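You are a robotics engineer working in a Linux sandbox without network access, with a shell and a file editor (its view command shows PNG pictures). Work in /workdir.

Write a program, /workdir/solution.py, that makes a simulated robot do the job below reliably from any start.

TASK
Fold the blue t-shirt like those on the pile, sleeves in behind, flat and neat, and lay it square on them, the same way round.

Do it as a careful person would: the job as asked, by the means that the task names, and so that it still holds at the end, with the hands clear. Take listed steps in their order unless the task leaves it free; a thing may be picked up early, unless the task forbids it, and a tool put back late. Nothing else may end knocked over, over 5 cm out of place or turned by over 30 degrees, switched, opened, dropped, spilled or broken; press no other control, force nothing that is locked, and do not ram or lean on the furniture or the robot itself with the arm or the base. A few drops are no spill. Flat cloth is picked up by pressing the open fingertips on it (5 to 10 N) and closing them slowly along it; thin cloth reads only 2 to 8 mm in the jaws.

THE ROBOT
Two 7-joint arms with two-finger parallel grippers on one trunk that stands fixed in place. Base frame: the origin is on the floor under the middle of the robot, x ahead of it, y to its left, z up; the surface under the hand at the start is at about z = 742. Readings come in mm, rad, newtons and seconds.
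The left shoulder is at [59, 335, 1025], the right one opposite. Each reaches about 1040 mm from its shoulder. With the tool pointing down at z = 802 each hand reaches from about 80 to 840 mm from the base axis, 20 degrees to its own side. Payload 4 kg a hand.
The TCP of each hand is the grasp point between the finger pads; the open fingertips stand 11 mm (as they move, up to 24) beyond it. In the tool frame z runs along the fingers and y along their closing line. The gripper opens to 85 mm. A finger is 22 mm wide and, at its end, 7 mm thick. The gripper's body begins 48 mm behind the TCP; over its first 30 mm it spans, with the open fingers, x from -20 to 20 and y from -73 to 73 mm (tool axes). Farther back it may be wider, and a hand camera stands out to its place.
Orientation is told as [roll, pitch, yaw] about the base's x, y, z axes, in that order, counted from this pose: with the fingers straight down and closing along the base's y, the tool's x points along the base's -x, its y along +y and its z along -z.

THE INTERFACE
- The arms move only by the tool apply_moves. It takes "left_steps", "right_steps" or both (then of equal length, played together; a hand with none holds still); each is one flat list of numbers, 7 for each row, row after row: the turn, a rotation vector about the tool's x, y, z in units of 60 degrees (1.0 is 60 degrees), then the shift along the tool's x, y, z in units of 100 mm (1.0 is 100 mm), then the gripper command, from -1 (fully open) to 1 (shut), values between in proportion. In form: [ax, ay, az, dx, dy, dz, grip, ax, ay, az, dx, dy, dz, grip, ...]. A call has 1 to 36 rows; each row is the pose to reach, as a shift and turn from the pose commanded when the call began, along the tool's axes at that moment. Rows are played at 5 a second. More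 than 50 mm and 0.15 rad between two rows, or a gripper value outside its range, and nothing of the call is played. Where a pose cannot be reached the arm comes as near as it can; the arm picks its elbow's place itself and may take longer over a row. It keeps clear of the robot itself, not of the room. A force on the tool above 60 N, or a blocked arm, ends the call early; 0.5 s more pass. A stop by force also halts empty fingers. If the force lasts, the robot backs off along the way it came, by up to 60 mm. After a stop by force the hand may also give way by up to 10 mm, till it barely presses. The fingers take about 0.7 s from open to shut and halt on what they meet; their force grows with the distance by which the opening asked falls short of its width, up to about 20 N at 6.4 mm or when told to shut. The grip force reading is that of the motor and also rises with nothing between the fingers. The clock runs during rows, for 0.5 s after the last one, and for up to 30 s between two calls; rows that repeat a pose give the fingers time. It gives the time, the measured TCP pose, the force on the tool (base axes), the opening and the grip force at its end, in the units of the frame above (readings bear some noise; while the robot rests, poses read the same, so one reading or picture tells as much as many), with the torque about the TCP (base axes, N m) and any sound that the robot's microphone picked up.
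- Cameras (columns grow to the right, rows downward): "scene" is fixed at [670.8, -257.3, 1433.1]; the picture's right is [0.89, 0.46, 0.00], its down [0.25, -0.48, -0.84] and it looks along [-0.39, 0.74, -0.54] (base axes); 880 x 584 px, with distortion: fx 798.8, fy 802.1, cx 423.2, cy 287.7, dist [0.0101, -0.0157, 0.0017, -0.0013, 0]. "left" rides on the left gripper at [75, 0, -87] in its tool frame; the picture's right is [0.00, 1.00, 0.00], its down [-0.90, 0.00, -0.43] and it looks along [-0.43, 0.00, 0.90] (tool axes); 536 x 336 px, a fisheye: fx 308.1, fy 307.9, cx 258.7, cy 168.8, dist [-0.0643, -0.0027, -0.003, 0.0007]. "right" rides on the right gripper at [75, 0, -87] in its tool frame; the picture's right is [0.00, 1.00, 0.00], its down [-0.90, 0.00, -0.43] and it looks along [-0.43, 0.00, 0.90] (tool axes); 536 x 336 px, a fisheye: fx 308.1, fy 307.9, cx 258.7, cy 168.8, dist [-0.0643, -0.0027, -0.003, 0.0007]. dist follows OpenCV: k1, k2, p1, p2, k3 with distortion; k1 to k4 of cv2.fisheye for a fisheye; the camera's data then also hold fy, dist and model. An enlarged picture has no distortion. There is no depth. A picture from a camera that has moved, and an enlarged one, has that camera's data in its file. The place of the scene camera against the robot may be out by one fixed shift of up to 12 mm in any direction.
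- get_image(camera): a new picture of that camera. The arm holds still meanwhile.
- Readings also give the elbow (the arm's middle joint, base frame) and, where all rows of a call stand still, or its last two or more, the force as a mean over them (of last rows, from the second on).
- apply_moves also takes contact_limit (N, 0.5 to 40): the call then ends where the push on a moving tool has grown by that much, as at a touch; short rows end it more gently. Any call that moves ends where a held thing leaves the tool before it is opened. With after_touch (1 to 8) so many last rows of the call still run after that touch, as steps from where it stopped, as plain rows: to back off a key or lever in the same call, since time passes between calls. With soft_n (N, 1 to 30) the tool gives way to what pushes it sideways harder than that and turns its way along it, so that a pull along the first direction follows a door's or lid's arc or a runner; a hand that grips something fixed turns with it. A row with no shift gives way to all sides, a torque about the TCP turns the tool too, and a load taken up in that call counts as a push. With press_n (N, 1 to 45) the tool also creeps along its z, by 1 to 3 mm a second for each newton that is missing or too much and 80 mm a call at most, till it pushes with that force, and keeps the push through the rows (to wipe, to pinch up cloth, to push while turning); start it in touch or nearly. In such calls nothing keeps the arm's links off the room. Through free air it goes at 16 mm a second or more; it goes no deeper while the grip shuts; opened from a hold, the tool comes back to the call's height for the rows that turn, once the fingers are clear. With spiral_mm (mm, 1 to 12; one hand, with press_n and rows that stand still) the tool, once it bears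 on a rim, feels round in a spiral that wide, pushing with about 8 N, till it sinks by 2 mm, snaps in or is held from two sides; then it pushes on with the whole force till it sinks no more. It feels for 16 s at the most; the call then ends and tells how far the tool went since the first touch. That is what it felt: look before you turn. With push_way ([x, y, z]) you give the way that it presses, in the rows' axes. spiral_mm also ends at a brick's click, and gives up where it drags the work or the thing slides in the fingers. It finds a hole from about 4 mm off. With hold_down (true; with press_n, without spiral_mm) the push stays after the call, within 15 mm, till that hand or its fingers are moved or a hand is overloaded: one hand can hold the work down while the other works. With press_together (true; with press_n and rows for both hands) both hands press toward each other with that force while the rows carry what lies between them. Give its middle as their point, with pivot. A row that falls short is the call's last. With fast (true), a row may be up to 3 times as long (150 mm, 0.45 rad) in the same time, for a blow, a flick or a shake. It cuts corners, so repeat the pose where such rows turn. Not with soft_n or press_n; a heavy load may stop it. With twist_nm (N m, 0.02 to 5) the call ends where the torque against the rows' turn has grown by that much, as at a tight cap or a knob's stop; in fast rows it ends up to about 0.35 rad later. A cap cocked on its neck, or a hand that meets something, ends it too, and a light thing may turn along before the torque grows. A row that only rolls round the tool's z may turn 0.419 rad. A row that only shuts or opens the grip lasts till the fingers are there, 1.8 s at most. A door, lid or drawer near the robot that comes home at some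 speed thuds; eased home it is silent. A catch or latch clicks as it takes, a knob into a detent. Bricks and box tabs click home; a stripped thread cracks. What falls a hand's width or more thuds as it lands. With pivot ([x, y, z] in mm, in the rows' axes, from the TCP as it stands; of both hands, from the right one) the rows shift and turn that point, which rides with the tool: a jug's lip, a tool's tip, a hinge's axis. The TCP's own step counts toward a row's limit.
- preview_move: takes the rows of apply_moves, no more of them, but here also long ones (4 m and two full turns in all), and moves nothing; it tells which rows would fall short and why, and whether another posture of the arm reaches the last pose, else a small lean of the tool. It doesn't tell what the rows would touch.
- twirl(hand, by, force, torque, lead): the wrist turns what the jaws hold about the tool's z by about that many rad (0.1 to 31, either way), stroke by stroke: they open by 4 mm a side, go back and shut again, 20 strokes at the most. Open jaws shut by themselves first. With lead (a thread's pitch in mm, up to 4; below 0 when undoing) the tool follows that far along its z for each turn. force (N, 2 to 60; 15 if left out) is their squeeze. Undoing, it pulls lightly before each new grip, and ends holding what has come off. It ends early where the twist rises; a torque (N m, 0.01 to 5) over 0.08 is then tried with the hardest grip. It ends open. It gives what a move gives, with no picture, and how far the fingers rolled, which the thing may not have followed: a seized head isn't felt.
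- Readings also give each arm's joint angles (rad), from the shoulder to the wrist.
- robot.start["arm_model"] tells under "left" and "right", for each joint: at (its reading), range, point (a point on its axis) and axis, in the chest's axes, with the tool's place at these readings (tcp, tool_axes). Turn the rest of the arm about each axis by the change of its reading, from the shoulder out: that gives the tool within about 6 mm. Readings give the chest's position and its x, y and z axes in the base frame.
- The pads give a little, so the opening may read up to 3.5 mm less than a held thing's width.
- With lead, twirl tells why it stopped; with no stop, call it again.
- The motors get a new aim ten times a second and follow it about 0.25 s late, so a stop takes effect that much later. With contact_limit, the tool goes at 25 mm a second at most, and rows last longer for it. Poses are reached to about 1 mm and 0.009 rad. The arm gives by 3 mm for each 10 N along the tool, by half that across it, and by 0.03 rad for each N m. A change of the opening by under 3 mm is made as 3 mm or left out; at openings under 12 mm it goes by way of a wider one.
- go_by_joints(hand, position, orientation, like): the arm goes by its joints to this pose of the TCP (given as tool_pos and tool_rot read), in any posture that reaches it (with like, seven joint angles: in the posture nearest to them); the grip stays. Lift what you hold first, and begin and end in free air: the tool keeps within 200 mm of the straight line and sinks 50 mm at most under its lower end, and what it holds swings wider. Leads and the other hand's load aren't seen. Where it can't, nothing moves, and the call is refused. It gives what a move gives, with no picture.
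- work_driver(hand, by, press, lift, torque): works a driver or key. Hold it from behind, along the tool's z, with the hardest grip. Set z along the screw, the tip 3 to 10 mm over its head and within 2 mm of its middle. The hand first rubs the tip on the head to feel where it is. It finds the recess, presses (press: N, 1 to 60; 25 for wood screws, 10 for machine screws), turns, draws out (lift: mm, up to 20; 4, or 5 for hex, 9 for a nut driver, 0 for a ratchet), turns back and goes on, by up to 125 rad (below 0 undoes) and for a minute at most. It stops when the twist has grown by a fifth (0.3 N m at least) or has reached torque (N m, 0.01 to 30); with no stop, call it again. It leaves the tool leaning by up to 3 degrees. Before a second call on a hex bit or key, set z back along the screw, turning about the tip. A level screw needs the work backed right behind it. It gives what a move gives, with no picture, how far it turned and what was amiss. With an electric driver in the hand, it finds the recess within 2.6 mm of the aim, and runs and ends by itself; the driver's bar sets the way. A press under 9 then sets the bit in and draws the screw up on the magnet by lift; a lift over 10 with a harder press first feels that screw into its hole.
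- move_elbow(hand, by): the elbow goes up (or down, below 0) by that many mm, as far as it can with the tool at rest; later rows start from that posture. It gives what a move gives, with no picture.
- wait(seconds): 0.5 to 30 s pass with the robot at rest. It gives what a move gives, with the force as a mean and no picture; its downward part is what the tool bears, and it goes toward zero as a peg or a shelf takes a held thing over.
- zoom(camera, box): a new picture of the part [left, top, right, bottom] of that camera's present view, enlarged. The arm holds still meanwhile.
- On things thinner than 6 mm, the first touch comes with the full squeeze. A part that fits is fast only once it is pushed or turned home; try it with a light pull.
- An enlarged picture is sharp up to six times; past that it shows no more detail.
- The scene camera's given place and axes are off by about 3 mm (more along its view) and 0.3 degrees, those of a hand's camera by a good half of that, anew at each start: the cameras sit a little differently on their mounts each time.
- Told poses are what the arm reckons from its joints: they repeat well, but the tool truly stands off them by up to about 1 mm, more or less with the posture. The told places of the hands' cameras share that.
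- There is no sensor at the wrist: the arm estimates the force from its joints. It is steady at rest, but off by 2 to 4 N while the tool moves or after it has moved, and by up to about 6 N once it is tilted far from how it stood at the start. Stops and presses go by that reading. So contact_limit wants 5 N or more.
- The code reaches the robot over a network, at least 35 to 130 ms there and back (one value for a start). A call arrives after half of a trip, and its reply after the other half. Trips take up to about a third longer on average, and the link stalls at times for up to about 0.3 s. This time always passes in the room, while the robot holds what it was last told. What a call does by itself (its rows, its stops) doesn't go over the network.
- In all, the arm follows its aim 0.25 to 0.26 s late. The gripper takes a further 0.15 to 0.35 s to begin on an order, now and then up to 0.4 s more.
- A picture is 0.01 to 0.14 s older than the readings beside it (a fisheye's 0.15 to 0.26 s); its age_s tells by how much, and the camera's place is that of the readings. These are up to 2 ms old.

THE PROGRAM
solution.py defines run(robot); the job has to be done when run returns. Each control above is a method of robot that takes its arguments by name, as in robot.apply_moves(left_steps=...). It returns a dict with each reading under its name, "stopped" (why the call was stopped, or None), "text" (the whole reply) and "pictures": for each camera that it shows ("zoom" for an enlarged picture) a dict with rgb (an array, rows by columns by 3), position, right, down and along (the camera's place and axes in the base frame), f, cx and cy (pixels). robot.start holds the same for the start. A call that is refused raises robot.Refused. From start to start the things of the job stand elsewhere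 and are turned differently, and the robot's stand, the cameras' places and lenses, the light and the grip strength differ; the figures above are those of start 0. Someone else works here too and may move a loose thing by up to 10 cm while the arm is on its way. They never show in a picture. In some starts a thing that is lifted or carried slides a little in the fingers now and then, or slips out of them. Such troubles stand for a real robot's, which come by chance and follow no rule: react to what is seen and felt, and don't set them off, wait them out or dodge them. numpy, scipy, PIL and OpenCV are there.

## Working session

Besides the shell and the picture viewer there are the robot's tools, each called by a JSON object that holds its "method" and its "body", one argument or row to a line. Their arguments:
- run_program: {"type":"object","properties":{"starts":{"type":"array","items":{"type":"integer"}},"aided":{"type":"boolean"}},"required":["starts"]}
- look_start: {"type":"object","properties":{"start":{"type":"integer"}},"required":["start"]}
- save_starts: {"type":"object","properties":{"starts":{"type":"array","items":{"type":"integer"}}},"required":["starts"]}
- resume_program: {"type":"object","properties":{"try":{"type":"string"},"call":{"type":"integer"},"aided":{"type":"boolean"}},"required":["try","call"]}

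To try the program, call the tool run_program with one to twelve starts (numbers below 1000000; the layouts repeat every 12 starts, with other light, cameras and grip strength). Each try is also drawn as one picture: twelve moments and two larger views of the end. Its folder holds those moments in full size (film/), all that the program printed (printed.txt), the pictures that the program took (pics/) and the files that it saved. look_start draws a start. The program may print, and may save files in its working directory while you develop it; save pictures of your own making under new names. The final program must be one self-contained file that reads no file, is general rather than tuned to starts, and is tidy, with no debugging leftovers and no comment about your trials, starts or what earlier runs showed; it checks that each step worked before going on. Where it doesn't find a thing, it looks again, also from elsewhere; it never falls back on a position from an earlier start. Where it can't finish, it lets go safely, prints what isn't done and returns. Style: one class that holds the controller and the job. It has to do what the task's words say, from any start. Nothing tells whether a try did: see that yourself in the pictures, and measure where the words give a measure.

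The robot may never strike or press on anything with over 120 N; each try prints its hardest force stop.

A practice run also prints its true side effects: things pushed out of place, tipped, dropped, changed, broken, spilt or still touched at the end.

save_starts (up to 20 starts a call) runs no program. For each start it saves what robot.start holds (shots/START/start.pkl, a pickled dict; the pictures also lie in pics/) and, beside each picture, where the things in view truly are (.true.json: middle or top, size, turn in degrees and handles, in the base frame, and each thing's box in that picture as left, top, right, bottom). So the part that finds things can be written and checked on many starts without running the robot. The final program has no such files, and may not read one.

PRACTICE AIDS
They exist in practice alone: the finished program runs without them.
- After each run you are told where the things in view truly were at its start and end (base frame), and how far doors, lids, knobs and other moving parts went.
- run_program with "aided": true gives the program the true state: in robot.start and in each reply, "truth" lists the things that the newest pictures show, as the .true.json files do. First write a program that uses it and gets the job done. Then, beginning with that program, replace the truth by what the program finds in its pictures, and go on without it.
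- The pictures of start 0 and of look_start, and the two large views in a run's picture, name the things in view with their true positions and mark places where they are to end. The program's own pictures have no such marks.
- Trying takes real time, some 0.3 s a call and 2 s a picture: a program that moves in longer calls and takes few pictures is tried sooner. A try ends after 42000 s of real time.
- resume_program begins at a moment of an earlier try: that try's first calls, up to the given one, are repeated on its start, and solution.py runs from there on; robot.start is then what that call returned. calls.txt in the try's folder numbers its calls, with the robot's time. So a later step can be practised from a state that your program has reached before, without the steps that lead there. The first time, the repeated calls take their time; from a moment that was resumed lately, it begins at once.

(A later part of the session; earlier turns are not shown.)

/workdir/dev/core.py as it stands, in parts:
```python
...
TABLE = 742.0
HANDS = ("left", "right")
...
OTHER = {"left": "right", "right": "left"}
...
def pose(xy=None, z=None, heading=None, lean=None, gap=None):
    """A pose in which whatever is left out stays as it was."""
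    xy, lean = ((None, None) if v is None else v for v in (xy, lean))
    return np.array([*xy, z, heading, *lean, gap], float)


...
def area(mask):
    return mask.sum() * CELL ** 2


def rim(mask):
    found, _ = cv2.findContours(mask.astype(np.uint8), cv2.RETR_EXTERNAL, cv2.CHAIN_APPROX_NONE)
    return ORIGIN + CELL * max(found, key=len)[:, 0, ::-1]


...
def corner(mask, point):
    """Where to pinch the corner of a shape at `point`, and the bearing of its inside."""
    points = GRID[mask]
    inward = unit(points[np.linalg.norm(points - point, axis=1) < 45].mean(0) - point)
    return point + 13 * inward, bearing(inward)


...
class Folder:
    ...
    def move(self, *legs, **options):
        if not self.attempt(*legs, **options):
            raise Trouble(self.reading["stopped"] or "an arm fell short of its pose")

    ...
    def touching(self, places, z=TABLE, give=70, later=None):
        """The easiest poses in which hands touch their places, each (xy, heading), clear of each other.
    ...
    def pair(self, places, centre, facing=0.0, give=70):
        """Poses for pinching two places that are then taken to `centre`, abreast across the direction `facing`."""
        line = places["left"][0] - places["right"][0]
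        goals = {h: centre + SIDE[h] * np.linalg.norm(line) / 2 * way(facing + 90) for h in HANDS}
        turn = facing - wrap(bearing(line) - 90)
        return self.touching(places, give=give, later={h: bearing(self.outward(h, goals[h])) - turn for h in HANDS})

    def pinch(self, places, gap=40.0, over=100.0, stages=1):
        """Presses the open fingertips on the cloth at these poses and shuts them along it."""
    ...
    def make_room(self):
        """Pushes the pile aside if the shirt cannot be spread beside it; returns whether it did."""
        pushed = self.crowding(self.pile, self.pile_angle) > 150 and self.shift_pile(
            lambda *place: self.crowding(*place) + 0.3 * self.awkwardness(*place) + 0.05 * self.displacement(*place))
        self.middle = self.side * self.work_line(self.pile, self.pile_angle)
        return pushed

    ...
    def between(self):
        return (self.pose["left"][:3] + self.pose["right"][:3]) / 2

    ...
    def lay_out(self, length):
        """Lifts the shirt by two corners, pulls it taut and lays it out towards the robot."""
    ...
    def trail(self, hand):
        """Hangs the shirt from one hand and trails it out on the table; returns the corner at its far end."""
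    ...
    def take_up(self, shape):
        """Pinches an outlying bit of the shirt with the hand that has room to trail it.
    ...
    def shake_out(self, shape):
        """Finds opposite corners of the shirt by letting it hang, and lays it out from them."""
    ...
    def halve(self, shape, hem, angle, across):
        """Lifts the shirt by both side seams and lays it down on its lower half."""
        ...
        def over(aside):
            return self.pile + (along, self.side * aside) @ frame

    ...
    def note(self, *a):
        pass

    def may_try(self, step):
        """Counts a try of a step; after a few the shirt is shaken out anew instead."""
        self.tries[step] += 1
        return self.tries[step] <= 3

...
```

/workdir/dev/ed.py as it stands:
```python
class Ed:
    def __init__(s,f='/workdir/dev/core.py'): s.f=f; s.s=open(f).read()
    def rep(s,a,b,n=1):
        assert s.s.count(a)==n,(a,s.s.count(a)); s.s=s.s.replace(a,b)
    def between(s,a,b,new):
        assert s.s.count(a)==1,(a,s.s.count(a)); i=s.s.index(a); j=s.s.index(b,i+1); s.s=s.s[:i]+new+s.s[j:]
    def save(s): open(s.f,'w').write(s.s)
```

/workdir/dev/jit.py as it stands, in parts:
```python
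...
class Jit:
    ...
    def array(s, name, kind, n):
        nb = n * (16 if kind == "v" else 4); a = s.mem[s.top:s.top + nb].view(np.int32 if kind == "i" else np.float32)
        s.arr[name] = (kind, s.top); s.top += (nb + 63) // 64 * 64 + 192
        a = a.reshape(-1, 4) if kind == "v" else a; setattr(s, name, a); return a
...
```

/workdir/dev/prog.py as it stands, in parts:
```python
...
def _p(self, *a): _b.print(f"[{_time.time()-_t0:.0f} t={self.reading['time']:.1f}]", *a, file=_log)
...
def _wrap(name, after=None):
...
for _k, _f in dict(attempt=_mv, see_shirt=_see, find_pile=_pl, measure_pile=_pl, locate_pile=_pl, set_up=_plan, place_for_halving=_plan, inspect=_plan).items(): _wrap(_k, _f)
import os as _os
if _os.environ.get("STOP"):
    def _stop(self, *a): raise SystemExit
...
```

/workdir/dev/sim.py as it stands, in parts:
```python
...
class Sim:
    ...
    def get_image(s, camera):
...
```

View /workdir/v/a.png

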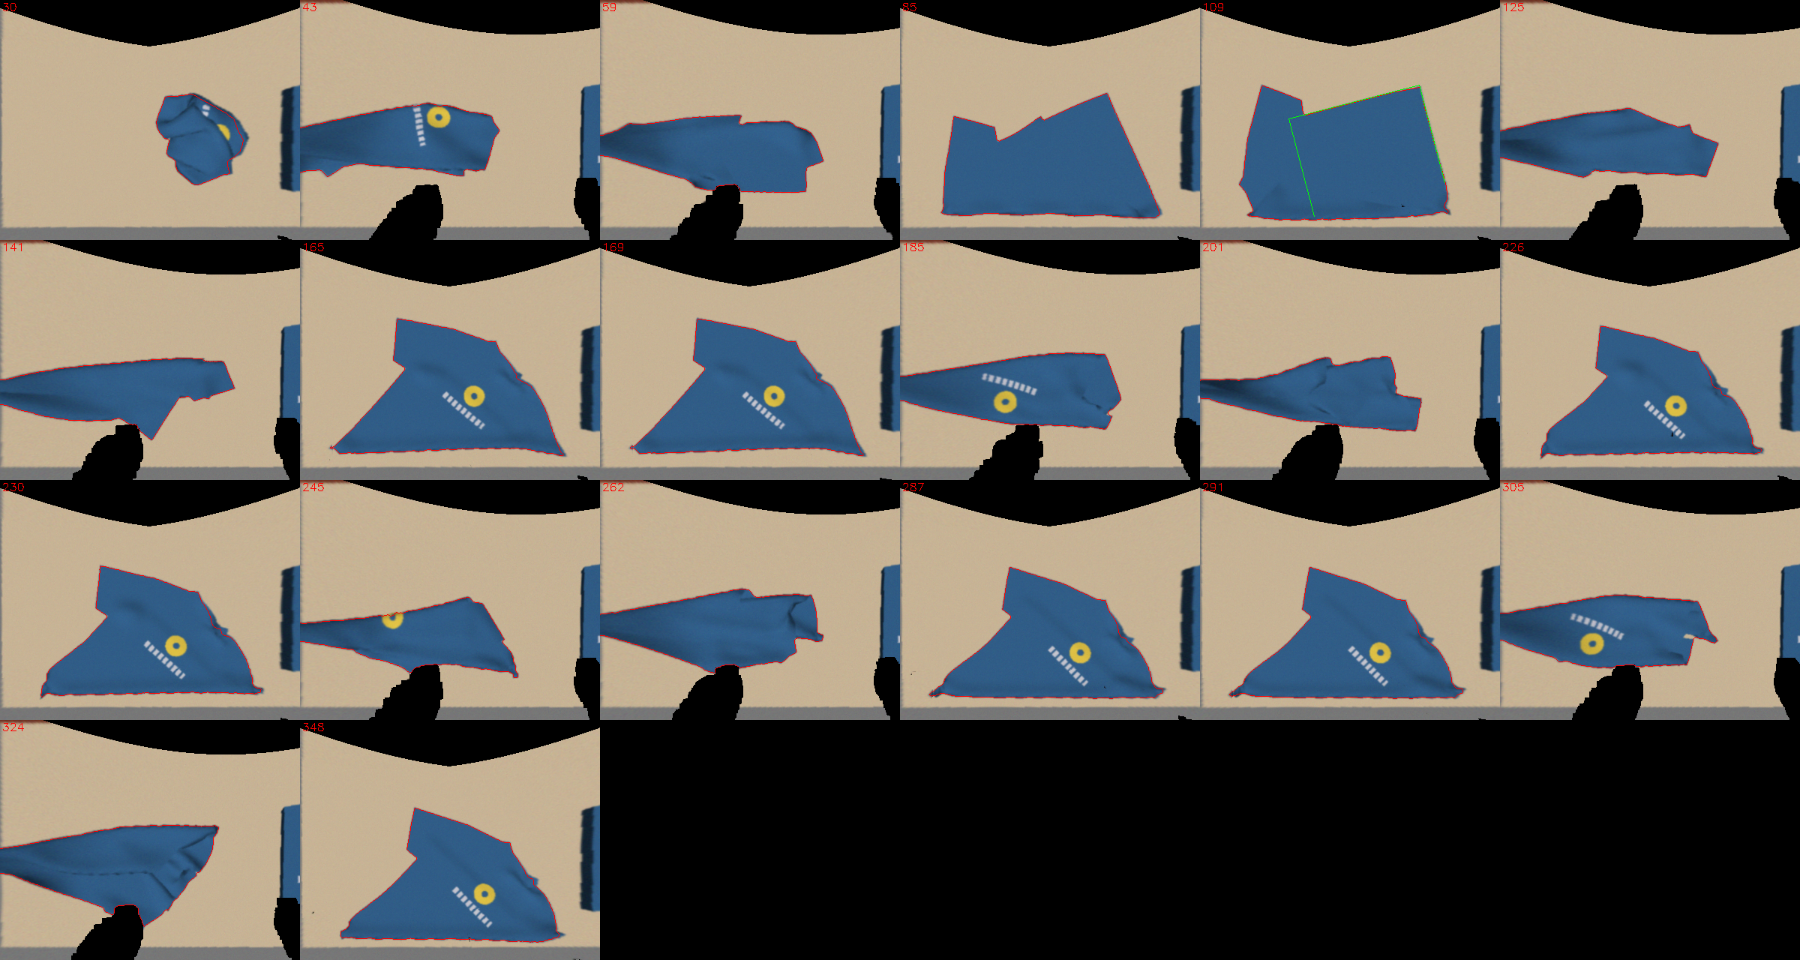

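```bash
cd /workdir && python3 - <<'E'
import sys; sys.path.insert(0,'dev')
from ed import Ed
e=Ed('dev/core.py')
e.between('''    def shake_out(self, shape):''','''    # ------------------------------------------------------------------ folding''','''    def shake_out(self, shape):
        """Finds opposite corners of the shirt by letting it hang, and lays it out from them."""
        hand = self.take_up(shape)
        for enough in (600, np.inf, 0) if area(shape) > 150e3 else (740, 650, 650, 0):
            tip = self.trail(hand)
            if np.linalg.norm([*tip[0], TABLE] - self.pose[hand][:3]) > enough:
                break
            self.move({hand: pose(z=TABLE + 60)}, {hand: pose(gap=50)}, {hand: pose(z=TABLE + 200)})
            self.pinch(self.touching({hand: tip}))
        self.pinch(self.touching({OTHER[hand]: tip}))
        self.lay_out(500)

    def sleeves_of(self, shape):
        """Both sleeve tips, left one first, if the shirt lies as a triangle with a sleeve at its apex; else None."""
        points = rim(shape)
        apex = points[np.argmax(points[:, 0])]
        ends = [points[np.argmax(points @ (-0.5, s))] for s in (1, -1)]
        near, far = sorted(ends, key=lambda p: np.linalg.norm(p - apex))
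        self.note("triangle", apex[0] - (near[0] + far[0]) / 2, *(np.linalg.norm(a - b) for a, b in ((near, far), (apex, far), (apex, near))))
        if (apex[0] - (near[0] + far[0]) / 2 < 340 or np.linalg.norm(near - far) < 720
                or np.linalg.norm(apex - far) < 610 or area(shape) < 150e3):
            return None
        return sorted((apex, far), key=lambda p: -p[1])

    def spread(self, shape, sleeves):
        """Lays the shirt out from both sleeves, which turns it over."""
        self.pinch(self.pair({h: corner(shape, p) for h, p in zip(HANDS, sleeves)}, np.array([500, self.middle])))
        self.lay_out(560)

''')
e.between('''        if miss < 6 and area(shape) > 210e3 and self.may_try("cross fold"):''','''    def safely''','''        if miss < 6 and area(shape) > 210e3 and self.may_try("cross fold"):
            self.halve(shape, hem, angle, across)
        elif not self.make_room():
            sleeves = self.sleeves_of(shape)
            if sleeves:
                self.face_up = not ring
            if sleeves and self.face_up and self.may_try("sleeves"):
                self.spread(shape, sleeves)
            else:
                self.tries.clear()
                self.shake_out(shape)
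        return False

''')
e.save()
E
time G=1 ./loc "2 10 3 7" limit=400; grep -h triangle sim/{2,10,3,7}/log.txt
```

```text
RESULT 10 bad t=333 awake=179 over(near,far,right,left)=[106, -104, -360, 795] neck=[-185, 879] up=0.64 top=33 pile=0/0 maxF=12 KB=7000 wall=70 warn: []  l:-1,10 l:73,663 r:h- l:71,655 r:h+ l:83,651&31,659 r:h- l:116,637&67,655&21,658 r:-5,0&h- l:95,650&54,656 l:2,3&h- l:-85,658&-127,640 r:170,15 l:-104,638&-144,633 r:170,15 l:-85,651&-138,620 r:186,13&h+
RESULT 2 bad t=323 awake=180 over(near,far,right,left)=[21, 29, -409, 806] neck=[-158, 281] up=0.45 top=37 pile=0/0 maxF=14 KB=7000 wall=71 warn: []  l:-184,524&-129,517&-180,561 l:h+ r:-76,654&s- l:-73,665&-127,640&s- r:h+&h+ l:h+ r:-78,660&-339,463 l:-22,640 r:h+ l:h+ r:21,658&-79,651 l:-29,662&-82,662 r:142,10 l:151,6 r:-26,651&-86,648
RESULT 3 bad t=333 awake=146 over(near,far,right,left)=[320, -214, -124, 468] neck=[-190, 71] up=0.61 top=41 pile=12/1 maxF=16 KB=7000 wall=62 warn: []  l:-20,13&-66,7 l:78,663 r:h- l:85,655&42,660 r:h+ l:81,651&31,659 r:h-&-106,0 l:82,654&35,652 l:-184,13&-146,7 r:s+ l:h-&-143,17 r:299,540&268,569 l:h-&-136,5 r:78,663
RESULT 7 bad t=339 awake=193 over(near,far,right,left)=[8, 172, -477, 867] neck=[-119, 368] up=0.46 top=44 pile=0/0 maxF=12 KB=7000 wall=80 warn: ['arms close']  l:-161,133 l:163,612&127,640 l:h- r:s+ l:s+ r:h- l:h- r:s+&254,578 l:s+&264,567 r:h-&h- l:h- r:s+&293,550&193,612 l:228,583&s+ r:h- l:h- r:78,663
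[3 t=30.0] triangle 277.5 211.0 320.6 302.6
[17 t=85.4] triangle 347.5 715.2 575.1 429.5
[26 t=127.4] triangle 362.5 720.3 597.8 433.6
[35 t=165.4] triangle 325.0 680.9 532.3 410.9
[44 t=207.0] triangle 387.5 685.2 624.0 438.3
[53 t=248.8] triangle 377.5 702.5 639.1 422.6
[63 t=287.4] triangle 332.5 675.0 635.0 360.3
[4 t=29.6] triangle 231.2 219.1 291.8 216.3
[17 t=84.7] triangle 401.2 725.0 678.6 441.2
[21 t=109.5] triangle 425.0 670.1 744.7 433.5
[28 t=149.7] triangle 361.2 715.1 600.6 428.5
[37 t=189.4] triangle 311.2 687.5 490.8 438.5
[54 t=259.5] triangle 360.0 705.9 553.7 464.1
[62 t=299.3] triangle 353.8 700.0 548.0 451.7
[5 t=52.9] triangle 146.2 316.9 239.7 201.9
[18 t=112.2] triangle 408.8 725.0 671.0 454.2
[22 t=142.0] triangle 442.5 662.6 748.6 450.9
[31 t=185.4] triangle 337.5 680.9 542.3 418.7
[44 t=240.2] triangle 487.5 717.5 707.4 530.2
[52 t=285.6] triangle 462.5 702.9 648.9 530.0
[4 t=29.1] triangle 190.0 364.5 393.2 140.8
[23 t=102.4] triangle 428.8 785.3 608.3 554.6
[31 t=142.8] triangle 410.0 767.5 608.8 518.6
[40 t=181.7] triangle 363.8 730.7 530.4 500.4
[50 t=223.5] triangle 386.2 732.5 542.7 522.2
[59 t=264.1] triangle 370.0 731.4 520.9 520.5
[71 t=305.0] triangle 362.5 710.1 523.6 492.3
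real	2m32.733s
user	4m40.632s
sys	0m1.998s
```

```bash
cd /workdir && python3 - <<'E'
import sys; sys.path.insert(0,'dev')
from ed import Ed
e=Ed('dev/core.py')
e.rep("np.linalg.norm(near - far) < 720","np.linalg.norm(near - far) < 728")
e.rep("np.linalg.norm(apex - far) < 610","np.linalg.norm(apex - far) < 585")
e.save()
e=Ed('dev/hooks.py')
e.rep('''import os as _os
''','''import os as _os, inspect as _i
def _shot(self, out, *a, **k):
    if not hasattr(self.robot, "verdict") and {"halve", "fold_onto_pile"} & {f.function for f in _i.stack(0)}:
        _p(self, "  scene"); self.robot.get_image(camera="scene")
_wrap("carry", _shot)
''')
e.save()
E
./mk; cp dev/prog.py solution.py; STOP="shake_out recover take_off_pile" ./loc "2" flat=2 limit=200
```

```text
RESULT 2 OK t=84 awake=25 over(near,far,right,left)=[0, -1, -20, 1] neck=[161, -13] up=1.00 top=72 pile=0/0 maxF=13 KB=7000
     RESULT 2 OK t=84 awake=25 over(near,far,right,left)=[0, -1, -20, 1] neck=[161, -13] up=1.00 top=72 pile=0/0 maxF=13 KB=7000 wall=15 warn: []  
```

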